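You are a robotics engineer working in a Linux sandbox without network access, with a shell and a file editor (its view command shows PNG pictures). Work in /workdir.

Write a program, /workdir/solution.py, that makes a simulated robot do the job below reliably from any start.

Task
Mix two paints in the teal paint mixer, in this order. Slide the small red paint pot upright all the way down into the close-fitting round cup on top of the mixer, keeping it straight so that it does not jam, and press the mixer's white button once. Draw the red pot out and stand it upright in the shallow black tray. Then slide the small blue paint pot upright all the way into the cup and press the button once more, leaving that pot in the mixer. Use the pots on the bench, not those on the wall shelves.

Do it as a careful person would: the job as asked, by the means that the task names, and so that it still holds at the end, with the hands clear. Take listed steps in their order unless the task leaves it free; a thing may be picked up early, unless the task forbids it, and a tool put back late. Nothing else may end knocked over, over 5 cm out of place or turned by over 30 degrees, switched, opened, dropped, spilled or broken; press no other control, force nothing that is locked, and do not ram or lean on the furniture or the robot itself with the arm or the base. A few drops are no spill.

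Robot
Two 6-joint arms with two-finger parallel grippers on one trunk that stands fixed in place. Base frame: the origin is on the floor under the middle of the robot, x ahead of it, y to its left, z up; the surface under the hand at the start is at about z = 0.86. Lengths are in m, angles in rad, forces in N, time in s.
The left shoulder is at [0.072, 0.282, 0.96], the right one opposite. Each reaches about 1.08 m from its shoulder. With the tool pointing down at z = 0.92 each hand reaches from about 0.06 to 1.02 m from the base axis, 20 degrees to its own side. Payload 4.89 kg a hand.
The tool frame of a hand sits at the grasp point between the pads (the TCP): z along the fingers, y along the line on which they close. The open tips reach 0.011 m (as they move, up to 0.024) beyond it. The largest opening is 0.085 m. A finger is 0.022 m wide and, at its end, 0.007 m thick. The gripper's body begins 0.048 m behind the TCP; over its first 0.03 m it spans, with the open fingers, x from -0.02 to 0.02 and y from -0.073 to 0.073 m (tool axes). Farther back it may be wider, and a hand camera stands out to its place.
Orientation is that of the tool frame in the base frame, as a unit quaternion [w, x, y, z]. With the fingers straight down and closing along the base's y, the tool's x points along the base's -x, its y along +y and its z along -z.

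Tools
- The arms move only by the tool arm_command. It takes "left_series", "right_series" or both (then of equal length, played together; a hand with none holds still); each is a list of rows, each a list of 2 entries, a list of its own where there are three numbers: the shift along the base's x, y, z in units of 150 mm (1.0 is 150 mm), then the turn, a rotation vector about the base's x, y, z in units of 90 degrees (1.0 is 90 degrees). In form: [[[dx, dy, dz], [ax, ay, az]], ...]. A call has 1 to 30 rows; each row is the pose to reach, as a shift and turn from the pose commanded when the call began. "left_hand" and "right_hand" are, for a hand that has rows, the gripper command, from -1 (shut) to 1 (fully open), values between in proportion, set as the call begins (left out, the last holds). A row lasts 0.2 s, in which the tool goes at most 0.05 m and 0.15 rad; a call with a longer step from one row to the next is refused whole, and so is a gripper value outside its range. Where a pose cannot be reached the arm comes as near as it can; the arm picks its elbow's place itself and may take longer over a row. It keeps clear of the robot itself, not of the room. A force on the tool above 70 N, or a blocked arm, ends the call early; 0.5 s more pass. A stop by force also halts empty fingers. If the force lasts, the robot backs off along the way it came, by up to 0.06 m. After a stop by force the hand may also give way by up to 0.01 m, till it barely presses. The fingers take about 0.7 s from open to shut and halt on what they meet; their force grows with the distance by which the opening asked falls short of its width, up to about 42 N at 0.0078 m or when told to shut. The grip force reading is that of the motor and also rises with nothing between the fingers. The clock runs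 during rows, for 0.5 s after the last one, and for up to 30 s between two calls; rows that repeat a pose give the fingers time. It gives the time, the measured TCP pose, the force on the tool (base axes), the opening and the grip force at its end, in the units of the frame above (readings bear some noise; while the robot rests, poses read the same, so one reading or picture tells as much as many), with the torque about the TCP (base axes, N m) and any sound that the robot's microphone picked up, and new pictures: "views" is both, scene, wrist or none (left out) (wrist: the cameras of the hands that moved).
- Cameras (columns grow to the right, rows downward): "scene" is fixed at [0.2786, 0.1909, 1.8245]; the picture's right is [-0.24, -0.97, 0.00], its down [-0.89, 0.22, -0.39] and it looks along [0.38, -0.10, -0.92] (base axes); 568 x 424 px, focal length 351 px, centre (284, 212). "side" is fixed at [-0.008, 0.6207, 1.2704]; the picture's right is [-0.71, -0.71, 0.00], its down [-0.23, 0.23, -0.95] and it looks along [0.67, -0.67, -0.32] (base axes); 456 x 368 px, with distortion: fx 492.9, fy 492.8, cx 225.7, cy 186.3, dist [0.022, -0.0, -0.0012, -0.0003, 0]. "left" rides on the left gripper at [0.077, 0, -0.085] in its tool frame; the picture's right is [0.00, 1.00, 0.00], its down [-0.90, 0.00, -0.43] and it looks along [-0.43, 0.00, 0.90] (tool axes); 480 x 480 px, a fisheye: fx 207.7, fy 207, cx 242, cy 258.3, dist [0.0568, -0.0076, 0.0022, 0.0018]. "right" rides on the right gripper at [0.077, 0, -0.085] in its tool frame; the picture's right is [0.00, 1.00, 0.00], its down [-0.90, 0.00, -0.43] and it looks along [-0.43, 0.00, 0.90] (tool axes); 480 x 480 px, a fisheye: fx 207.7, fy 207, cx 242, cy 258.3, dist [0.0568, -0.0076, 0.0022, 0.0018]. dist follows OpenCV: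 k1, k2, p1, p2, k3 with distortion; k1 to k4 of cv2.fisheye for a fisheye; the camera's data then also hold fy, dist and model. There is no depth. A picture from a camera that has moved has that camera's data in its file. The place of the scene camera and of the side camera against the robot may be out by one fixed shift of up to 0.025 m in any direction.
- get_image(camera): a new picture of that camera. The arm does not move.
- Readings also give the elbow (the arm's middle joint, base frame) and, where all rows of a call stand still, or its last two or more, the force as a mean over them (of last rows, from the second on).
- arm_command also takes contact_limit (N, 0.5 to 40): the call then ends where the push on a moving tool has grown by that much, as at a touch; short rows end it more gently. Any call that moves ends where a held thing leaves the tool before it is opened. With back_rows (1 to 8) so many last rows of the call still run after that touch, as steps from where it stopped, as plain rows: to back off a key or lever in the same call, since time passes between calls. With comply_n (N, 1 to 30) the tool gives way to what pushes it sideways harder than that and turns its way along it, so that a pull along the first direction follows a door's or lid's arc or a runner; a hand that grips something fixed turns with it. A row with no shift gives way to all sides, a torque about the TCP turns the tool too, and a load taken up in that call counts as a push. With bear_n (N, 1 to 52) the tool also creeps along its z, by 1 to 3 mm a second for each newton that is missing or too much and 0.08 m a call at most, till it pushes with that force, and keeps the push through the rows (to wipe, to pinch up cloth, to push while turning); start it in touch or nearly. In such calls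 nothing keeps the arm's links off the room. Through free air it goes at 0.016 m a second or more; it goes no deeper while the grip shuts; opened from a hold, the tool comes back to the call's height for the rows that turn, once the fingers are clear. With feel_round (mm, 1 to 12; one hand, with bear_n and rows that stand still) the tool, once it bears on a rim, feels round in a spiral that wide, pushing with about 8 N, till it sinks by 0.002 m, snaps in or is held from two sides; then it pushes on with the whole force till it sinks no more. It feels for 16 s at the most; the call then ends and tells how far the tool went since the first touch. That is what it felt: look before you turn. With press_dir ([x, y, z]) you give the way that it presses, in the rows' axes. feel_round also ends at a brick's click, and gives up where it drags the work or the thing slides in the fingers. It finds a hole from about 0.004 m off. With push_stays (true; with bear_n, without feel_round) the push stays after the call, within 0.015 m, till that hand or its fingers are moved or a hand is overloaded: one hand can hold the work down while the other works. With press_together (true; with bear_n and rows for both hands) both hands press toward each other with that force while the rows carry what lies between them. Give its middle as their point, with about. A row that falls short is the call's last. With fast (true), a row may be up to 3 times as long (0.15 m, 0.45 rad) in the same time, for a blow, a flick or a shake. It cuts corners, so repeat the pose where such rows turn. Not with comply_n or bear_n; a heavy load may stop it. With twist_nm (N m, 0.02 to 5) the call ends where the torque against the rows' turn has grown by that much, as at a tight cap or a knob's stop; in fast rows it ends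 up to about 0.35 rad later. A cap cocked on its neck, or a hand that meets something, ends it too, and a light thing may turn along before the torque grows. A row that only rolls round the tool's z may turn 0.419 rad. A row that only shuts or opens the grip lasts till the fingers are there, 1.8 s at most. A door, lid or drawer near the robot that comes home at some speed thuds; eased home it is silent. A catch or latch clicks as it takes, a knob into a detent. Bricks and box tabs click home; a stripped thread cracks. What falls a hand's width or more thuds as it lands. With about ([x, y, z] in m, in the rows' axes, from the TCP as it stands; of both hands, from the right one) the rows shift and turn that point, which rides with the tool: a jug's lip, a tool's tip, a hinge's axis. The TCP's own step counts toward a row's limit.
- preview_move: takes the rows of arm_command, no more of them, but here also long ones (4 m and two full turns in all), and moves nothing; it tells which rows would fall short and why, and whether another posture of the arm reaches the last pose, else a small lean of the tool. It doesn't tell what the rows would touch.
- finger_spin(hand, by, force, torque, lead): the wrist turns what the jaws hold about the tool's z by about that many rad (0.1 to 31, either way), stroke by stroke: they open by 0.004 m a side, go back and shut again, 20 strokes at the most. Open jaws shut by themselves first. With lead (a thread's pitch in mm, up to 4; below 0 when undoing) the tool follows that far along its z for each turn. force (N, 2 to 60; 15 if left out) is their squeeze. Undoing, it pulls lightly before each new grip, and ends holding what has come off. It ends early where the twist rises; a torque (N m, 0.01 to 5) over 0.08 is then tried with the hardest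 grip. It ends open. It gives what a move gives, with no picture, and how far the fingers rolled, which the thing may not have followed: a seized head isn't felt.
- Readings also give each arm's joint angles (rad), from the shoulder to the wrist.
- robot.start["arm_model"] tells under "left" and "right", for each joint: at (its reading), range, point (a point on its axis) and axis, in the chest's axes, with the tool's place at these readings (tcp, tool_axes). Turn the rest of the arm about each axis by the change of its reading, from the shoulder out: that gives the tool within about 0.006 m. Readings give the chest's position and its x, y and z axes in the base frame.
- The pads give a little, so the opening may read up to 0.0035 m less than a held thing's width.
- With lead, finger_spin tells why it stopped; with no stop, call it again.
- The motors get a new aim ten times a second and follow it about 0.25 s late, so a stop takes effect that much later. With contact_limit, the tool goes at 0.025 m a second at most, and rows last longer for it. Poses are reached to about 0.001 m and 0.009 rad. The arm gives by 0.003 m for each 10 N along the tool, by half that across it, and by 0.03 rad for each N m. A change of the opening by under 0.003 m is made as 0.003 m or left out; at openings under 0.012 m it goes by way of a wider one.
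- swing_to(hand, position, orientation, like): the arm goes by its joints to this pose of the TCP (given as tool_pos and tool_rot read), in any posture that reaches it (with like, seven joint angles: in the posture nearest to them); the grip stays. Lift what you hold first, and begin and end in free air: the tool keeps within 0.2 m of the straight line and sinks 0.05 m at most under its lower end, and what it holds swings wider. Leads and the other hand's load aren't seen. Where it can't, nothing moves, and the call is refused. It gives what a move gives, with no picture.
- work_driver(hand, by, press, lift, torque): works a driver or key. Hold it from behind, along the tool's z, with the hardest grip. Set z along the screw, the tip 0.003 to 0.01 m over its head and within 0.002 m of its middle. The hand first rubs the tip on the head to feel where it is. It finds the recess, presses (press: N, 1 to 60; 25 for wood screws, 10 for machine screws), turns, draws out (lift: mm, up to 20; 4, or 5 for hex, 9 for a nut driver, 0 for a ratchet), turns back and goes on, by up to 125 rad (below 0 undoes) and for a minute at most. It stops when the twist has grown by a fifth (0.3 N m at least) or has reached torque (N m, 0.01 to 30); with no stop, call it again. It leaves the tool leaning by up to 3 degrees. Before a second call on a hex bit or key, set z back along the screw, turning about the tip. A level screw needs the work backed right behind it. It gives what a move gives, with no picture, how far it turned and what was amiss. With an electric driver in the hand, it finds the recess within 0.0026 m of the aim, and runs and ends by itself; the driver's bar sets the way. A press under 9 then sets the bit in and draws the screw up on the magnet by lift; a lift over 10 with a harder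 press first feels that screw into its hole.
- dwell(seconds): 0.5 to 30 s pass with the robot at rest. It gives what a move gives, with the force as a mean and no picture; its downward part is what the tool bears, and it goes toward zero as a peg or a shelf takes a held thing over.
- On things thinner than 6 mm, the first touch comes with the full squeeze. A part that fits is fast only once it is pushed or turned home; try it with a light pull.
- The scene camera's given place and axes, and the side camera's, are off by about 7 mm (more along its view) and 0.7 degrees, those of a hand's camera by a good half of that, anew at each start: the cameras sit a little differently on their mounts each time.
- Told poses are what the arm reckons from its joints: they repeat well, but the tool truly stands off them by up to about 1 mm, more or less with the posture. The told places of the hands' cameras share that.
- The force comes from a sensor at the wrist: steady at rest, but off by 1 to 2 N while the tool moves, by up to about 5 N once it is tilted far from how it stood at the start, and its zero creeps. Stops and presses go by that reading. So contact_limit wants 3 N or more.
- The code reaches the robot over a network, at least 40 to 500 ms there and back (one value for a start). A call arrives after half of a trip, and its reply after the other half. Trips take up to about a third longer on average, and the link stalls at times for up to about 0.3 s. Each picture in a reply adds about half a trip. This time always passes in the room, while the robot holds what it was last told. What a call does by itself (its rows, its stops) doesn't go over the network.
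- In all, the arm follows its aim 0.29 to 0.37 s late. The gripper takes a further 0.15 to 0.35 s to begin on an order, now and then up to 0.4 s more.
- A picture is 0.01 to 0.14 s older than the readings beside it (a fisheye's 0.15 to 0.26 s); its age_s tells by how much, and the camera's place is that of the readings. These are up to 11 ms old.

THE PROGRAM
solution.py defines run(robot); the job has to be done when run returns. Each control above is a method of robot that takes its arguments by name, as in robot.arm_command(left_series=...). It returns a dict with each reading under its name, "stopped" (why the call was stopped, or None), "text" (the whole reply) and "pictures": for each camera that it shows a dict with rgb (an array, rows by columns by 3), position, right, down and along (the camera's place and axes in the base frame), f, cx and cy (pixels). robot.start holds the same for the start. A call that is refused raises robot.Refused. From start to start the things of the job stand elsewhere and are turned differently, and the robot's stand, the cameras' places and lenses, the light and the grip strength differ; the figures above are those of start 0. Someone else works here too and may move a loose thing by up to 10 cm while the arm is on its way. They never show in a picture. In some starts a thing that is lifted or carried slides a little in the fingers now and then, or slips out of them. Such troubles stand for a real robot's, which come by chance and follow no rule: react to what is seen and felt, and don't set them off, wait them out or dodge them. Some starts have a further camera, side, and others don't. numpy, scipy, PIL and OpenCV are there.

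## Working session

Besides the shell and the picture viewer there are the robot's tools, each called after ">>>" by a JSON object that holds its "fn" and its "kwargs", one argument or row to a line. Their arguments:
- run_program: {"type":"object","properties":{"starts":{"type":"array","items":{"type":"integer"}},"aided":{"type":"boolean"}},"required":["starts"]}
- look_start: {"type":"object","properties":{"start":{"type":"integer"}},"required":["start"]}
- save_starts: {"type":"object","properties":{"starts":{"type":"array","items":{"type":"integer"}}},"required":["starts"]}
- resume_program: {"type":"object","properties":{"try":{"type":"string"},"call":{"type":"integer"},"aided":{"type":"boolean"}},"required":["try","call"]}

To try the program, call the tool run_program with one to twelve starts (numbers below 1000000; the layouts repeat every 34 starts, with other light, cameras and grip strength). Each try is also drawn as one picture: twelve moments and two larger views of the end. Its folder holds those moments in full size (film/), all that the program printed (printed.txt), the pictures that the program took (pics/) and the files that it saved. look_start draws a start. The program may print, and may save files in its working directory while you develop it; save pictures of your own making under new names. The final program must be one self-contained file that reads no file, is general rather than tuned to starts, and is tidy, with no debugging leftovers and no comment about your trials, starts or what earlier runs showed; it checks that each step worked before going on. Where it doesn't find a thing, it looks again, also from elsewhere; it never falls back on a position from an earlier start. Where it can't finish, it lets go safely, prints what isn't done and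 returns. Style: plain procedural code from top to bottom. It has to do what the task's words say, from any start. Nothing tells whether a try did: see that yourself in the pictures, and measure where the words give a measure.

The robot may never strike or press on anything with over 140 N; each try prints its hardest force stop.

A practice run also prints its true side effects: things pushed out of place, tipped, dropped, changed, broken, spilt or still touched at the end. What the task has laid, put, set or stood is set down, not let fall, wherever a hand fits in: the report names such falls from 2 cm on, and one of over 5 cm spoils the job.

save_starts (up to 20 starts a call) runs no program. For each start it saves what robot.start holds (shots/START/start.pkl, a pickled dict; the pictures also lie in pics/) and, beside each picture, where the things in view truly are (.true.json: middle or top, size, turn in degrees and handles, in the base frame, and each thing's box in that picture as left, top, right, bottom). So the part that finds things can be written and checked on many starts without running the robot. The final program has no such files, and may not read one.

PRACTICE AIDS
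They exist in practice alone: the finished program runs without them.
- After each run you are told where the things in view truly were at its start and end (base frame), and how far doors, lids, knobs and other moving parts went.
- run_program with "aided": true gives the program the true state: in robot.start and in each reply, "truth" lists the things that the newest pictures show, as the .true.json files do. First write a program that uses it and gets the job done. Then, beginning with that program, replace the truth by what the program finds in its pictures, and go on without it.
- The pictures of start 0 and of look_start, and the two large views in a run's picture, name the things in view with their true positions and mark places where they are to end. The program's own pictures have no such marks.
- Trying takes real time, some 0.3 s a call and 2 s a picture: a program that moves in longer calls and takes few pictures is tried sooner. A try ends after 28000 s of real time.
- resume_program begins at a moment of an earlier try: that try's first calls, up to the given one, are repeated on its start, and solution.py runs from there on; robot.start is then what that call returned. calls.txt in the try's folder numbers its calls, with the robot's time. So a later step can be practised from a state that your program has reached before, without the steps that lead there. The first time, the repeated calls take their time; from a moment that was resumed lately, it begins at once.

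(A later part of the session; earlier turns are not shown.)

>>> {"fn": "run_program", "kwargs": {
  "starts": [0,1,3,4,5,6,7,9],
  "aided": true
}}

```text
start 0: the program ran to its end; ended at 297 s after 188 calls; force stops 0; side effects: none; picture: runs/018_start0/film.png
truly, at the start (base frame, m): bright paint pot middle [0.51, 0.353, 0.883], turned 131.0 degrees; paint mixer cup top [0.935, 0.04, 0.926], turned -90.0 degrees; paint mixer shake button middle [0.865, 0.07, 0.923], slid to -0.0 (shut 0.0, open 0.002); badge tray inside top [0.52, -0.088, 0.863], turned 0.0 degrees; bright paint pot middle [0.478, 0.171, 0.883], turned 13.0 degrees; raw dragon casting middle [0.655, 0.35, 0.913], turned -90.0 degrees; raw robot casting middle [0.655, 0.26, 0.896], turned -90.0 degrees; sponge middle [0.52, 0.43, 0.876]; badge press lever middle [0.798, -0.15, 1.191], turned to -0.0 degrees (shut 0.0, open 35.0); curing box start button middle [0.77, 0.33, 0.903], slid to -0.0 (shut 0.0, open 0.002); water jug middle [0.595, 0.57, 0.932], turned -90.0 degrees; badge tray middle [0.52, -0.088, 0.87], turned 0.0 degrees; badge blank middle [0.635, -0.148, 0.862], turned -90.0 degrees; badge press ram middle [0.82, -0.15, 1.043], slid to -0.0 (shut 0.0, open 0.087); curing box hood middle [0.914, 0.26, 0.985], turned to -0.0 degrees (shut 0.0, open 85.0); ultrasonic bath start button middle [0.842, 0.535, 0.963], slid to -0.0 (shut 0.0, open 0.002)
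truly, at the end (base frame, m): bright paint pot middle [0.52, -0.092, 0.887], turned -110.0 degrees; paint mixer cup top [0.935, 0.04, 0.926], turned 67.0 degrees; paint mixer shake button middle [0.865, 0.07, 0.923], slid to -0.0 (shut 0.0, open 0.002); badge tray inside top [0.52, -0.093, 0.863], turned 0.0 degrees; bright paint pot middle [0.935, 0.04, 0.949], turned 8.0 degrees; raw robot casting middle [0.655, 0.26, 0.896], turned -90.0 degrees; badge tray middle [0.52, -0.093, 0.87], turned 0.0 degrees; badge blank middle [0.635, -0.068, 0.862], turned -90.0 degrees; bright paint pot middle [0.735, 0.072, 0.883], turned 0.0 degrees; raw dragon casting middle [0.655, 0.35, 0.913], turned -90.0 degrees; sponge middle [0.52, 0.43, 0.876]; badge blank middle [0.635, -0.148, 0.862], turned -90.0 degrees; curing box start button middle [0.77, 0.33, 0.903], slid to -0.0 (shut 0.0, open 0.002); badge press lever middle [0.798, -0.15, 1.191], turned to -0.0 degrees (shut 0.0, open 35.0); night bus bagged disc middle [0.556, -0.499, 0.876], turned -86.0 degrees; disc mailer middle [0.525, -0.67, 0.868], turned -90.0 degrees
truly, parts that move: paint mixer shake button slides from 0 (shut) to 2 (open) mm: -0 at the start, -0 to 2.5 on the way, -0 at the end; badge press lever turns from 0 (shut) to 35 (open) degrees: -0 at the start, -0 to -0 on the way, -0 at the end; curing box start button slides from 0 (shut) to 2 (open) mm: -0 at the start, -0 to -0 on the way, -0 at the end; badge press ram slides from 0 (shut) to 87 (open) mm: -0 at the start, -0 to -0 on the way, -0 at the end; curing box hood turns from 0 (shut) to 85 (open) degrees: -0 at the start, -0 to -0 on the way, -0 at the end; ultrasonic bath start button slides from 0 (shut) to 2 (open) mm: -0 at the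 start, -0 to -0 on the way, -0 at the end; ultrasonic bath time knob turns from 0 (shut) to 60 (open) degrees: 0 at the start, 0 to 0 on the way, 0 at the end; paint mixer spinning cup turns from 0 (shut) to 360 (open) degrees: 0 at the start, -576.8 to 668.9 on the way, 562.6 at the end

start 1: the program ran to its end; ended at 243 s after 138 calls; force stops 0; side effects: none; picture: runs/018_start1/film.png
truly, at the start (base frame, m): bright paint pot middle [0.612, 0.081, 0.883], turned 152.0 degrees; paint mixer cup top [0.935, -0.01, 0.926], turned -90.0 degrees; paint mixer shake button middle [0.865, 0.02, 0.923], slid to -0.0 (shut 0.0, open 0.002); badge tray inside top [0.489, -0.18, 0.863], turned 0.0 degrees; bright paint pot middle [0.516, 0.209, 0.883], turned 116.0 degrees; badge tray middle [0.489, -0.18, 0.87], turned 0.0 degrees; badge press lever middle [0.798, -0.2, 1.191], turned to -0.0 degrees (shut 0.0, open 35.0); sponge middle [0.52, 0.38, 0.876]; raw dragon casting middle [0.655, 0.3, 0.913], turned -90.0 degrees; badge blank middle [0.604, -0.16, 0.862], turned -90.0 degrees; raw robot casting middle [0.655, 0.21, 0.896], turned -90.0 degrees; badge blank middle [0.604, -0.24, 0.862], turned -90.0 degrees; water jug middle [0.595, 0.52, 0.932], turned -90.0 degrees; badge press ram middle [0.82, -0.2, 1.043], slid to -0.0 (shut 0.0, open 0.087); bright paint pot middle [0.704, -0.02, 0.883], turned 0.0 degrees; curing box start button middle [0.77, 0.28, 0.903], slid to -0.0 (shut 0.0, open 0.002)
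truly, at the end (base frame, m): bright paint pot middle [0.491, -0.18, 0.887], turned -8.0 degrees; paint mixer cup top [0.935, -0.01, 0.926], turned 106.0 degrees; paint mixer shake button middle [0.865, 0.02, 0.923], slid to -0.0 (shut 0.0, open 0.002); badge tray inside top [0.489, -0.18, 0.863], turned 0.0 degrees; bright paint pot middle [0.853, -0.015, 0.937], turned 104.0 degrees; raw robot casting middle [0.655, 0.21, 0.896], turned -90.0 degrees; raw dragon casting middle [0.655, 0.3, 0.913], turned -90.0 degrees; sponge middle [0.52, 0.38, 0.876]; bright paint pot middle [0.704, -0.02, 0.883], turned 0.0 degrees; badge tray middle [0.489, -0.18, 0.87], turned 0.0 degrees; badge blank middle [0.604, -0.16, 0.862], turned -90.0 degrees; curing box start button middle [0.77, 0.28, 0.903], slid to -0.0 (shut 0.0, open 0.002); night bus bagged disc middle [0.556, -0.549, 0.876], turned -86.0 degrees; slow tide bagged disc middle [0.555, -0.55, 0.865], turned -90.0 degrees
truly, parts that move: paint mixer shake button slides from 0 (shut) to 2 (open) mm: -0 at the start, -0 to 2.5 on the way, -0 at the end; badge press lever turns from 0 (shut) to 35 (open) degrees: -0 at the start, -0 to -0 on the way, -0 at the end; badge press ram slides from 0 (shut) to 87 (open) mm: -0 at the start, -0 to -0 on the way, -0 at the end; curing box start button slides from 0 (shut) to 2 (open) mm: -0 at the start, -0 to -0 on the way, -0 at the end; paint mixer spinning cup turns from 0 (shut) to 360 (open) degrees: 0 at the start, 0 to 1011.9 on the way, 524.2 at the end; curing box hood turns from 0 (shut) to 85 (open) degrees: -0 at the start, -0 to -0 on the way, -0 at the end; sleeve sealer dwell knob turns from 0 (shut) to 60 (open) degrees: 0 at the start, 0 to 0 on the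 way, 0 at the end; ultrasonic bath start button slides from 0 (shut) to 2 (open) mm: -0 at the start, -0 to -0 on the way, -0 at the end
Stopped: the blue pot was not found where the hand can take it. Not done: blue pot into the cup, mix the blue paint.

start 3: the program ran to its end; ended at 231 s after 137 calls; force stops 0; side effects: none; picture: runs/018_start3/film.png
truly, at the start (base frame, m): bright paint pot middle [0.482, 0.151, 0.883], turned 150.0 degrees; paint mixer cup top [0.935, 0.04, 0.926], turned -90.0 degrees; paint mixer shake button middle [0.865, 0.07, 0.923], slid to -0.0 (shut 0.0, open 0.002); badge tray inside top [0.47, -0.13, 0.863], turned 0.0 degrees; bright paint pot middle [0.584, 0.095, 0.883], turned 98.0 degrees; badge tray middle [0.47, -0.13, 0.87], turned 0.0 degrees; badge press lever middle [0.798, -0.15, 1.191], turned to -0.0 degrees (shut 0.0, open 35.0); badge blank middle [0.585, -0.11, 0.862], turned -90.0 degrees; badge blank middle [0.585, -0.19, 0.862], turned -90.0 degrees; raw robot casting middle [0.655, 0.26, 0.896], turned -90.0 degrees; raw dragon casting middle [0.655, 0.35, 0.913], turned -90.0 degrees; badge press ram middle [0.82, -0.15, 1.043], slid to -0.0 (shut 0.0, open 0.087); sponge middle [0.52, 0.43, 0.876]; bright paint pot middle [0.685, 0.03, 0.883], turned 0.0 degrees; curing box start button middle [0.77, 0.33, 0.903], slid to -0.0 (shut 0.0, open 0.002)
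truly, at the end (base frame, m): bright paint pot middle [0.47, -0.131, 0.887], turned -114.0 degrees; paint mixer cup top [0.935, 0.04, 0.926], turned 13.0 degrees; paint mixer shake button middle [0.865, 0.07, 0.923], slid to -0.0 (shut 0.0, open 0.002); badge tray inside top [0.47, -0.13, 0.863], turned 0.0 degrees; bright paint pot middle [0.88, 0.038, 0.937], turned 103.0 degrees; raw robot casting middle [0.655, 0.26, 0.896], turned -90.0 degrees; bright paint pot middle [0.685, 0.03, 0.883], turned 0.0 degrees; badge tray middle [0.47, -0.13, 0.87], turned 0.0 degrees; badge blank middle [0.585, -0.11, 0.862], turned -90.0 degrees; raw dragon casting middle [0.655, 0.35, 0.913], turned -90.0 degrees; sponge middle [0.52, 0.43, 0.876]; badge blank middle [0.585, -0.19, 0.862], turned -90.0 degrees; curing box start button middle [0.77, 0.33, 0.903], slid to -0.0 (shut 0.0, open 0.002); badge press lever middle [0.798, -0.15, 1.191], turned to -0.0 degrees (shut 0.0, open 35.0); night bus bagged disc middle [0.556, -0.499, 0.876], turned -86.0 degrees; disc mailer middle [0.525, -0.67, 0.868], turned -90.0 degrees
truly, parts that move: paint mixer shake button slides from 0 (shut) to 2 (open) mm: -0 at the start, -0 to 2.5 on the way, -0 at the end; badge press lever turns from 0 (shut) to 35 (open) degrees: -0 at the start, -0 to -0 on the way, -0 at the end; badge press ram slides from 0 (shut) to 87 (open) mm: -0 at the start, -0 to -0 on the way, -0 at the end; curing box start button slides from 0 (shut) to 2 (open) mm: -0 at the start, -0 to -0 on the way, -0 at the end; paint mixer spinning cup turns from 0 (shut) to 360 (open) degrees: 0 at the start, -859.2 to 0 on the way, -822.6 at the end; curing box hood turns from 0 (shut) to 85 (open) degrees: -0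 at the start, -0 to -0 on the way, -0 at the end; sleeve sealer dwell knob turns from 0 (shut) to 60 (open) degrees: 0 at the start, 0 to 0 on the way, 0 at the end
Stopped: the blue pot was not found where the hand can take it. Not done: blue pot into the cup, mix the blue paint.

start 4: the program ran to its end; ended at 224 s after 120 calls; force stops 0; side effects: none; picture: runs/018_start4/film.png
truly, at the start (base frame, m): bright paint pot middle [0.43, 0.045, 0.883], turned 68.0 degrees; paint mixer cup top [0.935, -0.06, 0.926], turned -90.0 degrees; paint mixer shake button middle [0.865, -0.03, 0.923], slid to -0.0 (shut 0.0, open 0.002); badge tray inside top [0.582, -0.23, 0.863], turned 0.0 degrees; bright paint pot middle [0.729, -0.015, 0.883], turned 75.0 degrees; badge press lever middle [0.798, -0.25, 1.191], turned to -0.0 degrees (shut 0.0, open 35.0); raw robot casting middle [0.655, 0.16, 0.896], turned -90.0 degrees; badge tray middle [0.582, -0.23, 0.87], turned 0.0 degrees; sponge middle [0.52, 0.33, 0.876]; raw dragon casting middle [0.655, 0.25, 0.913], turned -90.0 degrees; badge press ram middle [0.82, -0.25, 1.043], slid to -0.0 (shut 0.0, open 0.087)
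truly, at the end (base frame, m): bright paint pot middle [0.17, -0.018, 0.062], turned 151.0 degrees; paint mixer cup top [0.935, -0.06, 0.926], turned -90.0 degrees; paint mixer shake button middle [0.865, -0.03, 0.923], slid to -0.0 (shut 0.0, open 0.002); badge tray inside top [0.582, -0.23, 0.863], turned 0.0 degrees; bright paint pot middle [0.725, -0.011, 0.883], turned 74.0 degrees; raw robot casting middle [0.655, 0.16, 0.896], turned -90.0 degrees; sponge middle [0.52, 0.33, 0.876]; raw dragon casting middle [0.655, 0.25, 0.913], turned -90.0 degrees; curing box start button middle [0.77, 0.23, 0.903], slid to -0.0 (shut 0.0, open 0.002); water jug middle [0.595, 0.47, 0.932], turned -90.0 degrees; night bus bagged disc middle [0.556, -0.599, 0.876], turned -86.0 degrees; slow tide bagged disc middle [0.555, -0.6, 0.865], turned -90.0 degrees
truly, parts that move: paint mixer shake button slides from 0 (shut) to 2 (open) mm: -0 at the start, -0 to -0 on the way, -0 at the end; badge press lever turns from 0 (shut) to 35 (open) degrees: -0 at the start, -0 to -0 on the way, -0 at the end; badge press ram slides from 0 (shut) to 87 (open) mm: -0 at the start, -0 to -0 on the way, -0 at the end; curing box start button slides from 0 (shut) to 2 (open) mm: -0 at the start, -0 to -0 on the way, -0 at the end; curing box hood turns from 0 (shut) to 85 (open) degrees: -0 at the start, -0 to -0 on the way, -0 at the end; sleeve sealer dwell knob turns from 0 (shut) to 60 (open) degrees: 0 at the start, 0 to 0 on the way, 0 at the end; paint mixer spinning cup turns from 0 (shut) to 360 (open) degrees: 0 at the start, 0 to 0 on the way, 0 at the end
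Stopped: the red pot was not found where the hand can take it. Not done: red pot into the cup, mix the red paint, red pot into the tray, blue pot into the cup, mix the blue paint.

start 5: the program ran to its end; ended at 250 s after 165 calls; force stops 0; side effects: none; picture: runs/018_start5/film.png
truly, at the start (base frame, m): bright paint pot middle [0.445, 0.156, 0.883], turned -27.0 degrees; paint mixer cup top [0.935, -0.06, 0.926], turned -90.0 degrees; paint mixer shake button middle [0.865, -0.03, 0.923], slid to -0.0 (shut 0.0, open 0.002); badge tray inside top [0.52, -0.192, 0.863], turned 0.0 degrees; bright paint pot middle [0.67, -0.05, 0.883], turned -91.0 degrees; badge press lever middle [0.798, -0.25, 1.191], turned to -0.0 degrees (shut 0.0, open 35.0); badge tray middle [0.52, -0.192, 0.87], turned 0.0 degrees; badge blank middle [0.635, -0.172, 0.862], turned -90.0 degrees; sponge middle [0.52, 0.33, 0.876]; badge blank middle [0.635, -0.252, 0.862], turned -90.0 degrees; badge press ram middle [0.82, -0.25, 1.043], slid to -0.0 (shut 0.0, open 0.087); raw robot casting middle [0.655, 0.16, 0.896], turned -90.0 degrees; raw dragon casting middle [0.655, 0.25, 0.913], turned -90.0 degrees
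truly, at the end (base frame, m): bright paint pot middle [0.521, -0.192, 0.887], turned 15.0 degrees; paint mixer cup top [0.935, -0.06, 0.926], turned 124.0 degrees; paint mixer shake button middle [0.865, -0.03, 0.923], slid to -0.0 (shut 0.0, open 0.002); badge tray inside top [0.52, -0.192, 0.863], turned 0.0 degrees; bright paint pot middle [0.935, -0.059, 0.949], turned -53.0 degrees; raw robot casting middle [0.655, 0.16, 0.896], turned -90.0 degrees; sponge middle [0.52, 0.33, 0.876]; raw dragon casting middle [0.655, 0.25, 0.913], turned -90.0 degrees; curing box start button middle [0.77, 0.23, 0.903], slid to -0.0 (shut 0.0, open 0.002); bright paint pot middle [0.741, -0.03, 0.883], turned 14.0 degrees; badge tray middle [0.52, -0.192, 0.87], turned 0.0 degrees; badge blank middle [0.635, -0.172, 0.862], turned -90.0 degrees; water jug middle [0.595, 0.47, 0.932], turned -90.0 degrees; night bus bagged disc middle [0.556, -0.599, 0.876], turned -86.0 degrees; slow tide bagged disc middle [0.555, -0.6, 0.865], turned -90.0 degrees
truly, parts that move: paint mixer shake button slides from 0 (shut) to 2 (open) mm: -0 at the start, -0 to 2.5 on the way, -0 at the end; badge press lever turns from 0 (shut) to 35 (open) degrees: -0 at the start, -0 to -0 on the way, -0 at the end; badge press ram slides from 0 (shut) to 87 (open) mm: -0 at the start, -0 to -0 on the way, -0 at the end; curing box start button slides from 0 (shut) to 2 (open) mm: -0 at the start, -0 to -0 on the way, -0 at the end; curing box hood turns from 0 (shut) to 85 (open) degrees: -0 at the start, -0 to -0 on the way, -0 at the end; sleeve sealer dwell knob turns from 0 (shut) to 60 (open) degrees: 0 at the start, 0 to 0 on the way, 0 at the end; paint mixer spinning cup turns from 0 (shut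) to 360 (open) degrees: 0 at the start, -0.9 to 1363.7 on the way, 145.8 at the end

start 6: the program ran to its end; ended at 440 s after 238 calls; force stops 0; side effects: paint was dropped, not set down; bright paint pot was let fall 12 cm into its place; picture: runs/018_start6/film.png
truly, at the start (base frame, m): bright paint pot middle [0.685, -0.049, 0.883], turned -120.0 degrees; paint mixer cup top [0.935, 0.04, 0.926], turned -90.0 degrees; paint mixer shake button middle [0.865, 0.07, 0.923], slid to -0.0 (shut 0.0, open 0.002); badge tray inside top [0.571, -0.13, 0.863], turned 0.0 degrees; bright paint pot middle [0.516, 0.064, 0.883], turned 70.0 degrees; badge press lever middle [0.798, -0.15, 1.191], turned to -0.0 degrees (shut 0.0, open 35.0); raw robot casting middle [0.655, 0.26, 0.896], turned -90.0 degrees; raw dragon casting middle [0.655, 0.35, 0.913], turned -90.0 degrees; badge press ram middle [0.82, -0.15, 1.043], slid to -0.0 (shut 0.0, open 0.087); sponge middle [0.52, 0.43, 0.876]; badge tray middle [0.571, -0.13, 0.87], turned 0.0 degrees; curing box start button middle [0.77, 0.33, 0.903], slid to -0.0 (shut 0.0, open 0.002); sleeve sealer dwell knob middle [0.75, -0.375, 0.919], turned to 0.0 degrees (shut 0.0, open 60.0); badge blank middle [0.686, -0.19, 0.862], turned -90.0 degrees; bright paint pot middle [0.786, 0.03, 0.883], turned 0.0 degrees; night bus bagged disc middle [0.556, -0.499, 0.876], turned -86.0 degrees
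truly, at the end (base frame, m): bright paint pot middle [0.609, -0.169, 0.88], turned 141.0 degrees; paint mixer cup top [0.935, 0.04, 0.926], turned -63.0 degrees; paint mixer shake button middle [0.865, 0.07, 0.923], slid to -0.0 (shut 0.0, open 0.002); badge tray inside top [0.573, -0.132, 0.863], turned 0.0 degrees; bright paint pot middle [0.516, 0.064, 0.883], turned 70.0 degrees; raw robot casting middle [0.655, 0.26, 0.896], turned -90.0 degrees; badge tray middle [0.573, -0.132, 0.87], turned 0.0 degrees; raw dragon casting middle [0.655, 0.35, 0.913], turned -90.0 degrees; sponge middle [0.52, 0.43, 0.876]; bright paint pot middle [0.786, 0.03, 0.883], turned 0.0 degrees; badge blank middle [0.686, -0.11, 0.862], turned -90.0 degrees; curing box start button middle [0.77, 0.33, 0.903], slid to -0.0 (shut 0.0, open 0.002); badge press lever middle [0.798, -0.15, 1.191], turned to -0.0 degrees (shut 0.0, open 35.0); night bus bagged disc middle [0.556, -0.499, 0.876], turned -86.0 degrees; disc mailer middle [0.525, -0.67, 0.868], turned -90.0 degrees; slow tide bagged disc middle [0.555, -0.5, 0.865], turned -90.0 degrees
truly, parts that move: paint mixer shake button slides from 0 (shut) to 2 (open) mm: -0 at the start, -0 to 2.5 on the way, -0 at the end; badge press lever turns from 0 (shut) to 35 (open) degrees: -0 at the start, -0 to -0 on the way, -0 at the end; badge press ram slides from 0 (shut) to 87 (open) mm: -0 at the start, -0 to -0 on the way, -0 at the end; curing box start button slides from 0 (shut) to 2 (open) mm: -0 at the start, -0 to -0 on the way, -0 at the end; sleeve sealer dwell knob turns from 0 (shut) to 60 (open) degrees: 0 at the start, 0 to 0 on the way, 0 at the end; curing box hood turns from 0 (shut) to 85 (open) degrees: -0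 at the start, -0 to -0 on the way, -0 at the end; paint mixer spinning cup turns from 0 (shut) to 360 (open) degrees: 0 at the start, -1107.4 to 0 on the way, -1107.3 at the end
Stopped: the red pot was not found where the hand can take it. Not done: red pot into the tray, blue pot into the cup, mix the blue paint.

start 7: the program ran to its end; ended at 369 s after 249 calls; force stops 0; side effects: none; picture: runs/018_start7/film.png
truly, at the start (base frame, m): bright paint pot middle [0.478, -0.008, 0.883], turned 165.0 degrees; paint mixer cup top [0.935, -0.01, 0.926], turned -90.0 degrees; paint mixer shake button middle [0.865, 0.02, 0.923], slid to -0.0 (shut 0.0, open 0.002); badge tray inside top [0.52, -0.273, 0.863], turned 0.0 degrees; bright paint pot middle [0.548, 0.006, 0.883], turned -111.0 degrees; badge press lever middle [0.798, -0.2, 1.191], turned to -0.0 degrees (shut 0.0, open 35.0); badge tray middle [0.52, -0.273, 0.87], turned 0.0 degrees; badge blank middle [0.635, -0.253, 0.862], turned -90.0 degrees; badge press ram middle [0.82, -0.2, 1.043], slid to -0.0 (shut 0.0, open 0.087)
truly, at the end (base frame, m): bright paint pot middle [0.52, -0.273, 0.887], turned -155.0 degrees; paint mixer cup top [0.935, -0.01, 0.926], turned -108.0 degrees; paint mixer shake button middle [0.865, 0.02, 0.923], slid to -0.0 (shut 0.0, open 0.002); badge tray inside top [0.52, -0.273, 0.863], turned 0.0 degrees; bright paint pot middle [0.935, -0.01, 0.949], turned -50.0 degrees; raw robot casting middle [0.655, 0.21, 0.896], turned -90.0 degrees; raw dragon casting middle [0.655, 0.3, 0.913], turned -90.0 degrees; sponge middle [0.52, 0.38, 0.876]; curing box start button middle [0.77, 0.28, 0.903], slid to -0.0 (shut 0.0, open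 0.002); bright paint pot middle [0.735, -0.113, 0.883], turned 0.0 degrees; night bus bagged disc middle [0.556, -0.549, 0.876], turned -86.0 degrees; slow tide bagged disc middle [0.555, -0.55, 0.865], turned -90.0 degrees
truly, parts that move: paint mixer shake button slides from 0 (shut) to 2 (open) mm: -0 at the start, -0 to 2.5 on the way, -0 at the end; badge press lever turns from 0 (shut) to 35 (open) degrees: -0 at the start, -0 to -0 on the way, -0 at the end; badge press ram slides from 0 (shut) to 87 (open) mm: -0 at the start, -0 to -0 on the way, -0 at the end; curing box start button slides from 0 (shut) to 2 (open) mm: -0 at the start, -0 to -0 on the way, -0 at the end; paint mixer spinning cup turns from 0 (shut) to 360 (open) degrees: 0 at the start, -1140.5 to 403.9 on the way, -701.5 at the end; curing box hood turns from 0 (shut) to 85 (open) degrees: -0 at the start, -0 to -0 on the way, -0 at the end; sleeve sealer dwell knob turns from 0 (shut) to 60 (open) degrees: 0 at the start, 0 to 0 on the way, 0 at the end

start 9: the program ran to its end; ended at 474 s after 211 calls; force stops 0; side effects: paint was dropped, not set down; bright paint pot was let fall 11 cm into its place; picture: runs/018_start9/film.png
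truly, at the start (base frame, m): bright paint pot middle [0.62, 0.236, 0.883], turned 39.0 degrees; paint mixer cup top [0.985, -0.01, 0.926], turned -90.0 degrees; paint mixer shake button middle [0.915, 0.02, 0.923], slid to -0.0 (shut 0.0, open 0.002); badge tray inside top [0.57, -0.21, 0.863], turned 0.0 degrees; bright paint pot middle [0.482, 0.092, 0.883], turned 10.0 degrees; badge press lever middle [0.848, -0.2, 1.191], turned to -0.0 degrees (shut 0.0, open 35.0); badge tray middle [0.57, -0.21, 0.87], turned 0.0 degrees; badge blank middle [0.685, -0.27, 0.862], turned -90.0 degrees; badge blank middle [0.685, -0.19, 0.862], turned -90.0 degrees; badge press ram middle [0.87, -0.2, 1.043], slid to -0.0 (shut 0.0, open 0.087); sponge middle [0.57, 0.38, 0.876]; raw robot casting middle [0.705, 0.21, 0.896], turned -90.0 degrees
truly, at the end (base frame, m): bright paint pot middle [0.768, -0.005, 0.876], turned -103.0 degrees; paint mixer cup top [0.985, -0.01, 0.926], turned 83.0 degrees; paint mixer shake button middle [0.915, 0.02, 0.923], slid to -0.0 (shut 0.0, open 0.002); badge tray inside top [0.57, -0.21, 0.863], turned 0.0 degrees; bright paint pot middle [0.482, 0.092, 0.883], turned 10.0 degrees; raw robot casting middle [0.705, 0.21, 0.896], turned -90.0 degrees; sponge middle [0.57, 0.38, 0.876]; raw dragon casting middle [0.705, 0.3, 0.913], turned -90.0 degrees; badge tray middle [0.57, -0.21, 0.87], turned 0.0 degrees; bright paint pot middle [0.786, -0.052, 0.883], turned 0.0 degrees; curing box start button middle [0.82, 0.28, 0.903], slid to -0.0 (shut 0.0, open 0.002)
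truly, parts that move: paint mixer shake button slides from 0 (shut) to 2 (open) mm: -0 at the start, -0 to 2.5 on the way, -0 at the end; badge press lever turns from 0 (shut) to 35 (open) degrees: -0 at the start, -0 to -0 on the way, -0 at the end; badge press ram slides from 0 (shut) to 87 (open) mm: -0 at the start, -0 to -0 on the way, -0 at the end; curing box start button slides from 0 (shut) to 2 (open) mm: -0 at the start, -0 to -0 on the way, -0 at the end; curing box hood turns from 0 (shut) to 85 (open) degrees: -0 at the start, -0 to -0 on the way, -0 at the end; sleeve sealer dwell knob turns from 0 (shut) to 60 (open) degrees: 0 at the start, 0 to 0 on the way, 0 at the end; paint mixer spinning cup turns from 0 (shut) to 360 (open) degrees: 0 at the start, -534 to 397.5 on the way, -533 at the end; ultrasonic bath start button slides from 0 (shut) to 2 (open) mm: -0 at the start, -0 to -0 on the way, -0 at the end
Stopped: the red pot was not found where the hand can take it. Not done: red pot into the tray, blue pot into the cup, mix the blue paint.
```

```bash
cd /workdir && for s in 0 1 3 4 5 6 7 9; do echo == $s; grep -E "FAULT|stand_up|set_down|lying_pots|clear_edge|thud|pick_from|Stop|left the tool" runs/018_start$s/log.txt | cut -c1-130 | head -40; done
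```

```text
== 0
 FAULT plan (7, 0.8)
  pick_from_bench red
  -> pick_from_bench = True
  FAULT now
  pick_from_bench red
  -> pick_from_bench = False
  pick_from_mixer red
  -> pick_from_mixer = False
  stand_up red
   -> clear_edge_place . = [0.4562 0.075  0.86  ]
   -> lying_pots red = [(array([ 0.544, -0.112,  0.882]), 168)]
   -> lying_pots red [ 0.544 -0.112  0.882] = [(array([ 0.56 , -0.116,  0.882]), 342)]
   set_down [0.4562 0.075  0.86  ] 10 74
  -> stand_up = True
  pick_from_bench red
  -> pick_from_bench = True
  pick_from_bench blue
  -> pick_from_bench = True
== 1
 FAULT plan (10, 0.8)
  pick_from_bench red
  -> pick_from_bench = True
  pick_from_bench blue
  -> pick_from_bench = True
  FAULT now
  pick_from_bench blue
  -> pick_from_bench = False
  pick_from_mixer blue
  -> pick_from_mixer = False
  stand_up blue
   -> clear_edge_place . = [ 0.4553 -0.005   0.86  ]
   -> lying_pots blue = [(array([ 0.938, -0.036,  0.882]), 210), (array([ 0.894, -0.044,  0.882]), 60)]
   -> lying_pots blue = [(array([ 0.884, -0.006,  0.882]), 198)]
   -> lying_pots blue = [(array([ 0.908, -0.002,  0.882]), 66), (array([0.49 , 0.342, 0.882]), 90), (array([ 0.912, -0.36 ,  0.882
   -> lying_pots blue [0.49  0.342 0.882] = []
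   -> lying_pots blue = [(array([ 0.94 , -0.076,  0.882]), 216)]
   -> lying_pots blue = [(array([ 0.884, -0.006,  0.882]), 198)]
   -> lying_pots blue = [(array([ 0.914, -0.024,  0.882]), 90), (array([ 0.964, -0.014,  0.882]), 210)]
   -> lying_pots blue = [(array([ 0.884, -0.006,  0.882]), 198)]
  -> stand_up = False
== 3
 FAULT plan (10, 0.8)
  pick_from_bench red
  -> pick_from_bench = True
  pick_from_bench blue
  -> pick_from_bench = True
  FAULT now
  pick_from_bench blue
  -> pick_from_bench = False
  pick_from_mixer blue
  -> pick_from_mixer = False
  stand_up blue
   -> clear_edge_place . = [0.4508 0.045  0.86  ]
   -> lying_pots blue = [(array([0.92 , 0.02 , 0.882]), 90)]
   -> lying_pots blue = [(array([0.882, 0.05 , 0.882]), 198)]
   -> lying_pots blue = [(array([0.924, 0.054, 0.882]), 276), (array([0.494, 0.386, 0.882]), 90)]
   -> lying_pots blue [0.494 0.386 0.882] = []
   -> lying_pots blue = [(array([ 0.928, -0.016,  0.882]), 48)]
   -> lying_pots blue = [(array([0.882, 0.05 , 0.882]), 198)]
   -> lying_pots blue = [(array([0.938, 0.036, 0.882]), 84)]
   -> lying_pots blue = [(array([0.882, 0.05 , 0.882]), 198)]
  -> stand_up = False
== 4
 FAULT plan (5, 0.4)
  pick_from_bench red
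  -> pick_from_bench = True
  #33 arm_c t 53.5 [0.6402, -0.0301, 1.0236] F [3.5, -0.7, 0.3] gap 0.0 heard: thud stopped in row 12 (left hand): the held thing 
  pick_from_bench red
  -> pick_from_bench = True
  FAULT now
  #48 arm_c t 73.5 [0.8949, -0.0595, 1.0133] F [2.6, -0.3, -0.5] gap 0.0389 heard: thud 
  pick_from_bench red
  -> pick_from_bench = False
  pick_from_mixer red
  -> pick_from_mixer = False
  stand_up red
   -> clear_edge_place . = [ 0.4551 -0.095   0.86  ]
   -> lying_pots red = [(array([ 0.776, -0.044,  0.882]), 138)]
   -> lying_pots red [ 0.776 -0.044  0.882] = [(array([ 0.77 , -0.042,  0.882]), 138)]
   set_down [ 0.4551 -0.095   0.86  ] 10 74
    #86 arm_c t 163.4 [0.456, 0.0326, 1.0792] F [6.2, -0.3, 0.2] gap 0.0 heard: thud, thud stopped in row 5 (left hand): the held 
  -> stand_up = True
  pick_from_bench red
  -> pick_from_bench = False
  pick_from_mixer red
  -> pick_from_mixer = False
  stand_up red
   -> clear_edge_place . = [ 0.4551 -0.095   0.86  ]
   -> lying_pots red = []
   -> lying_pots red = []
   -> lying_pots red = []
   -> lying_pots red = []
   -> lying_pots red = []
   -> lying_pots red = []
   -> lying_pots red = [(array([ 0.666, -0.198,  0.882]), 174)]
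   -> lying_pots red [ 0.666 -0.198  0.882] = []
  -> stand_up = False
== 5
 FAULT plan (9, 0.5)
  pick_from_bench red
  -> pick_from_bench = True
  pick_from_bench blue
  -> pick_from_bench = True
  FAULT now
  #99 arm_c t 144.5 [0.7359, -0.0606, 1.0263] F [-0.7, -0.7, 0.4] gap 0.0384 heard: thud 
  pick_from_bench blue
  -> pick_from_bench = True
  set_down [ 0.7242 -0.0693  0.906 ] 44.774
  pick_from_bench blue
  -> pick_from_bench = True
== 6
 FAULT plan (6, 0.6)
  pick_from_bench red
  -> pick_from_bench = True
   FAULT now
   #75 arm_c t 94.3 [0.4722, -0.1281, 1.0191] F [-2.4, -0.8, 1.7] gap 0.038 heard: thud 
  pick_from_bench red
  -> pick_from_bench = False
  pick_from_mixer red
  -> pick_from_mixer = False
  stand_up red
   -> clear_edge_place . = [0.455 0.185 0.86 ]
   -> lying_pots red = [(array([ 0.608, -0.172,  0.882]), 42)]
   -> lying_pots red [ 0.608 -0.172  0.882] = [(array([ 0.608, -0.168,  0.882]), 48)]
  -> stand_up = True
  pick_from_bench red
  -> pick_from_bench = False
  pick_from_mixer red
  -> pick_from_mixer = False
  stand_up red
   -> clear_edge_place . = [0.455 0.185 0.86 ]
   -> lying_pots red = [(array([ 0.608, -0.174,  0.882]), 42), (array([ 1.004, -0.372,  0.882]), 54)]
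   -> lying_pots red [ 0.608 -0.174  0.882] = [(array([ 0.608, -0.168,  0.882]), 48)]
  -> stand_up = True
  pick_from_bench red
  -> pick_from_bench = False
  pick_from_mixer red
  -> pick_from_mixer = False
  stand_up red
   -> clear_edge_place . = [0.455 0.185 0.86 ]
   -> lying_pots red = [(array([ 0.608, -0.174,  0.882]), 42), (array([ 1.006, -0.374,  0.882]), 48)]
   -> lying_pots red [ 0.608 -0.174  0.882] = [(array([ 0.61 , -0.168,  0.882]), 48)]
  -> stand_up = True
  pick_from_bench red
  -> pick_from_bench = False
  pick_from_mixer red
  -> pick_from_mixer = False
  stand_up red
   -> clear_edge_place . = [0.455 0.185 0.86 ]
   -> lying_pots red = [(array([ 0.606, -0.172,  0.882]), 36), (array([ 1.01 , -0.376,  0.882]), 48)]
   -> lying_pots red [ 0.606 -0.172  0.882] = [(array([ 0.61 , -0.168,  0.882]), 48)]
== 7
 FAULT plan (10, 0.8)
  pick_from_bench red
  -> pick_from_bench = True
  #35 arm_c t 50.8 [0.7545, -0.0092, 1.0249] F [-1.3, -2.1, 2.8] gap 0.0024 heard: thud stopped in row 1 (left hand): the held thi
  pick_from_bench red
  -> pick_from_bench = False
  pick_from_mixer red
  -> pick_from_mixer = False
  stand_up red
   -> clear_edge_place . = [ 0.4556 -0.095   0.86  ]
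   -> lying_pots red = [(array([ 0.69 , -0.004,  0.882]), 180)]
   -> lying_pots red [ 0.69  -0.004  0.882] = [(array([ 0.686, -0.006,  0.882]), 168)]
   set_down [ 0.4556 -0.095   0.86  ] 10 74
  -> stand_up = True
  pick_from_bench red
  -> pick_from_bench = True
  FAULT now
  pick_from_bench red
  -> pick_from_bench = False
  pick_from_mixer red
  -> pick_from_mixer = True
   #163 arm_c t 263.0 [0.4921, -0.2125, 1.0213] F [-0.2, -1.3, 2.4] gap 0.0 heard: thud stopped in row 10 (left hand): the held th
  pick_from_bench red
  -> pick_from_bench = True
  pick_from_bench blue
  -> pick_from_bench = True
== 9
 FAULT plan (5, 0.4)
  pick_from_bench red
  -> pick_from_bench = True
  FAULT now
  pick_from_bench red
  -> pick_from_bench = False
  pick_from_mixer red
  -> pick_from_mixer = False
  stand_up red
   -> clear_edge_place . = [ 0.4997 -0.035   0.86  ]
   -> lying_pots red = [(array([ 0.772, -0.01 ,  0.882]), 0)]
   -> lying_pots red [ 0.772 -0.01   0.882] = [(array([ 0.768, -0.006,  0.882]), 348)]
  -> stand_up = True
  pick_from_bench red
  -> pick_from_bench = False
  pick_from_mixer red
  -> pick_from_mixer = False
  stand_up red
   -> clear_edge_place . = [ 0.4997 -0.035   0.86  ]
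   -> lying_pots red = [(array([ 0.772, -0.01 ,  0.882]), 0)]
   -> lying_pots red [ 0.772 -0.01   0.882] = [(array([ 0.768, -0.006,  0.882]), 348)]
  -> stand_up = True
  pick_from_bench red
  -> pick_from_bench = False
  pick_from_mixer red
  -> pick_from_mixer = False
  stand_up red
   -> clear_edge_place . = [ 0.4997 -0.035   0.86  ]
   -> lying_pots red = [(array([ 0.772, -0.008,  0.882]), 0)]
   -> lying_pots red [ 0.772 -0.008  0.882] = [(array([ 0.768, -0.006,  0.882]), 348)]
  -> stand_up = True
  pick_from_bench red
  -> pick_from_bench = False
  pick_from_mixer red
  -> pick_from_mixer = False
  stand_up red
   -> clear_edge_place . = [ 0.4997 -0.035   0.86  ]
   -> lying_pots red = [(array([ 0.772, -0.008,  0.882]), 0)]
   -> lying_pots red [ 0.772 -0.008  0.882] = [(array([ 0.768, -0.006,  0.882]), 348)]
  -> stand_up = True
```

```bash
cd /workdir && for d in runs/*; do if [ -f $d/log.txt ]; then n=$(grep -c "left the tool\|held thing\|held th" $d/log.txt); if [ $n -gt 0 ]; then echo $d; grep -B1 "held th" $d/log.txt | cut -c1-130; fi; fi; done; ls runs | cut -d_ -f1 | uniq -c | tr '\n' ' '; echo; ls runs | tr '\n' ' '
```

```text
runs/013_start7
    #37 arm_c t 52.3 [0.51, -0.0808, 0.9048] F [0.1, -1.6, 3.3] gap 0.0316 
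    #38 arm_c t 53.8 [0.5093, -0.0814, 1.0145] F [-0.7, -2.3, 2.3] gap 0.0 stopped in row 5 (left hand): the held thing left the t
runs/014_start10
    #142 arm_c t 265.6 [0.4968, 0.0504, 0.9042] F [0.1, 1.3, 1.7] gap 0.0324 
    #143 arm_c t 267.5 [0.4972, 0.0502, 1.0145] F [0.3, 0.9, 1.0] gap 0.0 stopped in row 5 (left hand): the held thing left the to
runs/014_start17
  -> pick_from_bench = True
  #34 arm_c t 53.2 [0.6678, -0.013, 1.026] F [-0.3, -1.5, -1.4] gap 0.0 heard: thud stopped in row 12 (left hand): the held thing 
runs/015_start17
   #63 arm_c t 121.8 [0.3763, -0.0515, 0.8852] F [-0.7, -0.5, 0.2] gap 0.0316 
   #64 arm_c t 124.0 [0.3755, -0.0512, 1.0199] F [0.0, -0.7, -0.9] gap 0.0 stopped in row 7 (left hand): the held thing left the t
runs/017_start2
  -> pick_from_bench = True
  #46 arm_c t 90.0 [0.7358, -0.0099, 1.0263] F [-1.9, 2.3, -0.3] gap 0.0 heard: thud stopped in row 4 (left hand): the held thing 
runs/018_start4
  -> pick_from_bench = True
  #33 arm_c t 53.5 [0.6402, -0.0301, 1.0236] F [3.5, -0.7, 0.3] gap 0.0 heard: thud stopped in row 12 (left hand): the held thing 
--
   set_down [ 0.4551 -0.095   0.86  ] 10 74
    #86 arm_c t 163.4 [0.456, 0.0326, 1.0792] F [6.2, -0.3, 0.2] gap 0.0 heard: thud, thud stopped in row 5 (left hand): the held 
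runs/018_start7
  -> held_lid = [0.0074 0.0001 0.0008]
  #35 arm_c t 50.8 [0.7545, -0.0092, 1.0249] F [-1.3, -2.1, 2.8] gap 0.0024 heard: thud stopped in row 1 (left hand): the held thi
--
  locate_tray [ 0.521 -0.272  0.864]
   #163 arm_c t 263.0 [0.4921, -0.2125, 1.0213] F [-0.2, -1.3, 2.4] gap 0.0 heard: thud stopped in row 10 (left hand): the held th
      1 003       1 004       6 005       6 006       1 007       2 008      12 009      10 010       6 011       9 012       6 013       6 014       4 015       1 016       4 017       8 018 
003_start0 004_start0 005_start11 005_start14 005_start15 005_start16 005_start17 005_start22 006_start11 006_start14 006_start15 006_start16 006_start17 006_start22 007_start14 008_start0 008_start14 009_start1 009_start10 009_start12 009_start13 009_start2 009_start3 009_start4 009_start5 009_start6 009_start7 009_start8 009_start9 010_start18 010_start19 010_start20 010_start21 010_start23 010_start24 010_start25 010_start26 010_start27 010_start6 011_start28 011_start29 011_start30 011_start31 011_start32 011_start33 012_start113 012_start117 012_start118 012_start119 012_start124 012_start130 012_start131 012_start132 012_start133 013_start1 013_start2 013_start3 013_start4 013_start5 013_start7 014_start10 014_start12 014_start13 014_start17 014_start8 014_start9 015_start10 015_start17 015_start2 015_start8 016_start10 017_start10 017_start17 017_start2 017_start8 018_start0 018_start1 018_start3 018_start4 018_start5 018_start6 018_start7 018_start9 
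```

```bash
cd /workdir && for d in runs/*; do a=$(cat $d/log.txt $d/printed.txt 2>/dev/null | grep -c "thud"); echo -n "${d#runs/}:$a "; done; echo; head -40 runs/018_start7/calls.txt | cut -c1-200 | tail -12; diff <(sed -n '/^def move/,/^def holding/p' main_v2.py) <(sed -n '/^def move/,/^def holding/p' main.py); diff <(sed -n '/^def grasp/,/^def clearest/p' main_v2.py) <(sed -n '/^def grasp/,/^def clearest/p' main.py); sed -n '/#28 /,/#38 /p' runs/018_start7/log.txt | cut -c1-220
```

```text
003_start0:0 004_start0:0 005_start11:0 005_start14:0 005_start15:0 005_start16:0 005_start17:0 005_start22:0 006_start11:0 006_start14:0 006_start15:0 006_start16:0 006_start17:0 006_start22:0 007_start14:0 008_start0:0 008_start14:0 009_start1:0 009_start10:0 009_start12:0 009_start13:0 009_start2:0 009_start3:0 009_start4:0 009_start5:0 009_start6:0 009_start7:0 009_start8:0 009_start9:0 010_start18:0 010_start19:0 010_start20:0 010_start21:0 010_start23:0 010_start24:0 010_start25:0 010_start26:0 010_start27:0 010_start6:0 011_start28:1 011_start29:1 011_start30:0 011_start31:0 011_start32:1 011_start33:1 012_start113:0 012_start117:0 012_start118:0 012_start119:0 012_start124:0 012_start130:0 012_start131:0 012_start132:0 012_start133:0 013_start1:1 013_start2:1 013_start3:1 013_start4:1 013_start5:1 013_start7:0 014_start10:0 014_start12:0 014_start13:0 014_start17:2 014_start8:0 014_start9:0 015_start10:0 015_start17:0 015_start2:0 015_start8:1 016_start10:0 017_start10:0 017_start17:0 017_start2:1 017_start8:0 018_start0:0 018_start1:0 018_start3:0 018_start4:3 018_start5:1 018_start6:1 018_start7:2 018_start9:0 
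29 42.6 s arm_command
30 42.6 s get_image
31 45.5 s arm_command
32 47.3 s arm_command
33 49.8 s arm_command
34 49.9 s get_image
35 50.8 s arm_command
36 53.4 s arm_command
37 55.3 s arm_command
38 55.4 s get_image
39 56.6 s arm_command
40 58.7 s arm_command
2c2
<     """Move the TCP along a straight line; the heading follows the arm on the way."""
---
>     """Move the TCP along a straight line, the heading following the arm; tell whether it arrived."""
5,14c5,21
<     pitch0, heading0 = np.degrees([np.arccos(-axes[2, 2]), np.arctan2(axes[1, 2], axes[0, 2])])
<     lead0 = heading0 - arm_bearing(start, pitch0, heading0)
<     lead = heading - arm_bearing(goal, pitch, heading)
<     needed = max(np.linalg.norm(goal - start) / step, abs(heading - heading0) / 4, abs(pitch - pitch0) / 4)
<     rows = []
<     for part in np.linspace(0, 1, min(int(needed) + 2, 30))[1:]:
<         position, lean = start + part * (goal - start), pitch0 + part * (pitch - pitch0)
<         target = tool_axes(lean, leading_heading(position, lean, lead0 + part * (lead - lead0)))
<         rows.append((position - start, Rotation.from_matrix(target @ axes.T).as_rotvec()))
<     return command(job, rows, **options) and np.linalg.norm(tool_pose(job)[0] - goal) < 0.01
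---
>     pitch0, heading0 = np.degrees([np.arctan2(axes[2, 0], -axes[2, 2]), np.arctan2(axes[0, 1], -axes[1, 1])])
>     lead0, lead = lead_of(start, pitch0, heading0), lead_of(goal, pitch, heading)
>     turn = leading_heading(goal, pitch, lead) - leading_heading(start, pitch0, lead0)
>     skew = Rotation.from_matrix(axes @ tool_axes(pitch0, heading0).T).as_rotvec()
>     swing = max(abs(turn), abs(pitch - pitch0)) + np.degrees(np.linalg.norm(skew))
>     count = int(max(np.linalg.norm(goal - start) / step, swing / 4)) + 1
>     for parts in np.array_split(np.arange(1, count + 1) / count, count // 29 + 1):
>         here, axes = tool_pose(job)
>         rows = []
>         for part in parts:
>             position, lean = start + part * (goal - start), pitch0 + part * (pitch - pitch0)
>             target = tool_axes(lean, leading_heading(position, lean, lead0 + part * (lead - lead0)))
>             rotation = Rotation.from_rotvec((1 - part) * skew) * Rotation.from_matrix(target @ axes.T)
>             rows.append((position - here, rotation.as_rotvec()))
>         if not command(job, rows, **options) or np.linalg.norm(tool_pose(job)[0] - position) > 0.01:
>             return False
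>     return True
    #28 pic 11 left ([0.478, -0.008, 0.883], 0) ([0.548, 0.006, 0.883], 0)
    -> find_lid red [ 0.4775 -0.0069  0.906 ] = [ 0.4782 -0.0071  0.9066]
    #29 arm_c t 42.6 [0.4708, -0.009, 0.9037] F [0.0, -2.1, 3.1] gap 0.0415 
    #30 pic 12 left ([0.478, -0.008, 0.883], 0) ([0.548, 0.006, 0.883], 0)
    -> find_lid red [ 0.4782 -0.0071  0.906 ] = [ 0.4784 -0.0069  0.9051]
    #31 arm_c t 45.5 [0.4708, -0.009, 0.9039] F [0.1, -1.7, 3.0] gap 0.0326 
    #32 arm_c t 47.3 [0.4705, -0.009, 1.0206] F [0.0, -2.3, 1.7] gap 0.0326 
   -> grasp = [ 0.4784 -0.0069  0.906 ]
  -> pick_from_bench = True
  #33 arm_c t 49.8 [0.7361, -0.0091, 1.0257] F [-0.2, -1.8, 1.7] gap 0.0323 
  held_lid red
   #34 pic 13 left ([0.74, -0.009, 0.985], 11)
   -> find_lid red [ 0.7361 -0.0091  1.0257] = [ 0.7435 -0.009   1.0265]
  -> held_lid = [0.0074 0.0001 0.0008]
  #35 arm_c t 50.8 [0.7545, -0.0092, 1.0249] F [-1.3, -2.1, 2.8] gap 0.0024 heard: thud stopped in row 1 (left hand): the held thing left the tool; the commanded pose is now the 
  held_lid red
  lower red [ 0.9356 -0.0098  0.926 ] -4.000
   held_lid red
  -> lower = False
  #36 arm_c t 53.4 [0.755, -0.0091, 1.0247] F [-0.9, -2.2, 2.8] gap 0.0411 
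  lid_in_cup red
   #37 arm_c t 55.3 [0.9284, -0.0096, 1.0092] F [-0.6, -1.9, 2.7] gap 0.0411 
   #38 pic 14 left
```

```bash
cd /workdir && for s in 9 6; do echo == $s; awk '/stand_up red/{c++} c==1' runs/018_start$s/log.txt | head -24 | cut -c1-200; done; cat ik.py | head -80
```

```text
== 9
  stand_up red
   #90 arm_c t 153.7 [0.3395, 0.0203, 1.1306] F [-0.6, -1.4, -1.4] gap 0.0408 
   #91 pic 36 left
   -> clear_edge_place . = [ 0.4997 -0.035   0.86  ]
   #92 arm_c t 156.5 [0.4604, 0.1198, 1.1197] F [-1.0, -1.1, -1.2] gap 0.0408 
   #93 pic 37 left
   -> lying_pots red = [(array([ 0.772, -0.01 ,  0.882]), 0)]
   #94 arm_c t 161.4 [0.6924, -0.0103, 1.0193] F [-1.2, -1.1, -1.2] gap 0.0488 
   #95 pic 38 left ([0.768, -0.005, 0.876], 88)
   -> lying_pots red [ 0.772 -0.01   0.882] = [(array([ 0.768, -0.006,  0.882]), 348)]
   #96 arm_c t 165.2 [0.4593, 0.12, 1.1205] F [-0.9, -1.1, -1.3] gap 0.0488 
   #97 arm_c t 168.0 [0.4605, 0.1202, 1.12] F [-0.3, 0.5, -0.3] gap 0.0488 
   #98 arm_c t 183.8 [0.7721, -0.0074, 0.9896] F [0.1, 0.7, -0.1] gap 0.0488 
   #99 arm_c t 187.7 [0.7732, -0.007, 0.927] F [0.3, 0.9, 1.9] gap 0.0488 stopped in row 3 (left hand): the force on the tool changed by as much as was asked; the c
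   #100 arm_c t 189.8 [0.7731, -0.0073, 1.0191] F [0.2, 0.6, -0.5] gap 0.0488 
   #101 arm_c t 193.3 [0.4603, 0.1207, 1.1203] F [0.6, 0.1, -0.2] gap 0.0488 
   #102 arm_c t 196.2 [0.4596, 0.12, 1.1199] F [-0.8, -0.5, -1.0] gap 0.0488 
  -> stand_up = True
  pick_from_bench red
   #103 arm_c t 197.6 [0.4602, 0.1191, 1.1198] F [-0.9, -1.1, -1.3] gap 0.0488 
   #104 pic 39 left
   -> pot_guesses . red = []
   #105 pic 40 scene
   -> pot_guesses . red = []
== 6
  stand_up red
   #107 arm_c t 137.0 [0.3396, 0.0204, 1.1304] F [-2.1, -0.6, 1.0] gap 0.0411 
   #108 pic 45 left
   -> clear_edge_place . = [0.455 0.185 0.86 ]
   #109 arm_c t 139.1 [0.4599, 0.1196, 1.1195] F [-2.0, -1.3, 0.9] gap 0.0408 
   #110 pic 46 left
   -> lying_pots red = [(array([ 0.608, -0.172,  0.882]), 42)]
   #111 arm_c t 143.3 [0.5278, -0.1724, 1.0194] F [-1.8, -0.9, 1.3] gap 0.0489 
   #112 pic 47 left ([0.608, -0.168, 0.88], 88)
   -> lying_pots red [ 0.608 -0.172  0.882] = [(array([ 0.608, -0.168,  0.882]), 48)]
   #113 arm_c t 146.4 [0.4596, 0.1198, 1.1204] F [-1.9, -1.6, 0.8] gap 0.0489 
   #114 arm_c t 150.6 [0.4603, 0.1198, 1.1202] F [0.0, -0.7, -0.6] gap 0.0491 
   #115 arm_c t 165.4 [0.6113, -0.1637, 0.9895] F [-0.6, 0.4, 0.5] gap 0.0489 
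   #116 arm_c t 170.0 [0.6121, -0.1649, 0.9018] F [-0.5, -0.5, 1.8] gap 0.0491 stopped in row 3 (left hand): the force on the tool changed by as much as was asked; the c
   #117 arm_c t 171.9 [0.6112, -0.164, 1.0194] F [-0.4, -0.2, 0.0] gap 0.0491 
   #118 arm_c t 174.8 [0.4606, 0.1194, 1.1205] F [0.5, -0.8, -0.4] gap 0.0491 
   #119 arm_c t 178.9 [0.4597, 0.1201, 1.1203] F [-1.7, -1.1, 0.6] gap 0.0491 
  -> stand_up = True
  pick_from_bench red
   #120 arm_c t 180.0 [0.4598, 0.12, 1.1191] F [-1.5, -1.0, 1.0] gap 0.0491 
   #121 pic 48 left
   -> pot_guesses . red = []
   #122 pic 49 scene
   -> pot_guesses . red = [array([ 0.5754, -0.1806,  0.906 ])]
import pickle,numpy as np
from scipy.spatial.transform import Rotation as R
from scipy.optimize import least_squares
import main as M
m=pickle.load(open('shots/0/start.pkl','rb'))['arm_model']['left']
at=np.array(m['at']); P=np.array(m['point'])+[0,0,.96]; A=np.array(m['axis']); T=np.array(m['tcp'])+[0,0,.96]; X=np.array(m['tool_axes']).T
def fk(q):
    Rt=np.eye(3); t=np.zeros(3); pts=[]
    for i in range(7):
        pts.append(Rt@P[i]+t)
        r=R.from_rotvec(A[i]*(q[i]-at[i])).as_matrix(); t=Rt@(P[i]-r@P[i])+t; Rt=Rt@r
    return Rt@T+t,Rt@X,np.array(pts)
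def ik(p,pitch,h,q0):
    G=M.tool_axes(pitch,h)
    def f(q):
        a,b,_=fk(q); return np.r_[a-p,R.from_matrix(b@G.T).as_rotvec()*.3,q[2]]
    return least_squares(f,q0).x
def path(p,pitch,h,q=np.array([.5,0,0,2,2.9,2,-2.8])):
    p0=np.array([.46,.12,1.12]); h0=M.easy_heading(p0,38)
    for s in np.linspace(0,1,12): q=ik(p0+s*(p-p0),38+s*(pitch-38),h0+s*(h-h0),q)
    return q
if __name__=='__main__':
    np.set_printoptions(precision=2,suppress=True)
    print(np.array(m['range']).T)
    for z in (1.02,.89):
      for pitch,h in ((74,40),(70,20),(70,0),(66,20)):
        p=np.array([.495,.116,z]); q=path(p,pitch,h); print(z,pitch,h,round(M.lead_of(p,pitch,h)),q,fk(q)[2][4:].round(2).tolist())
```

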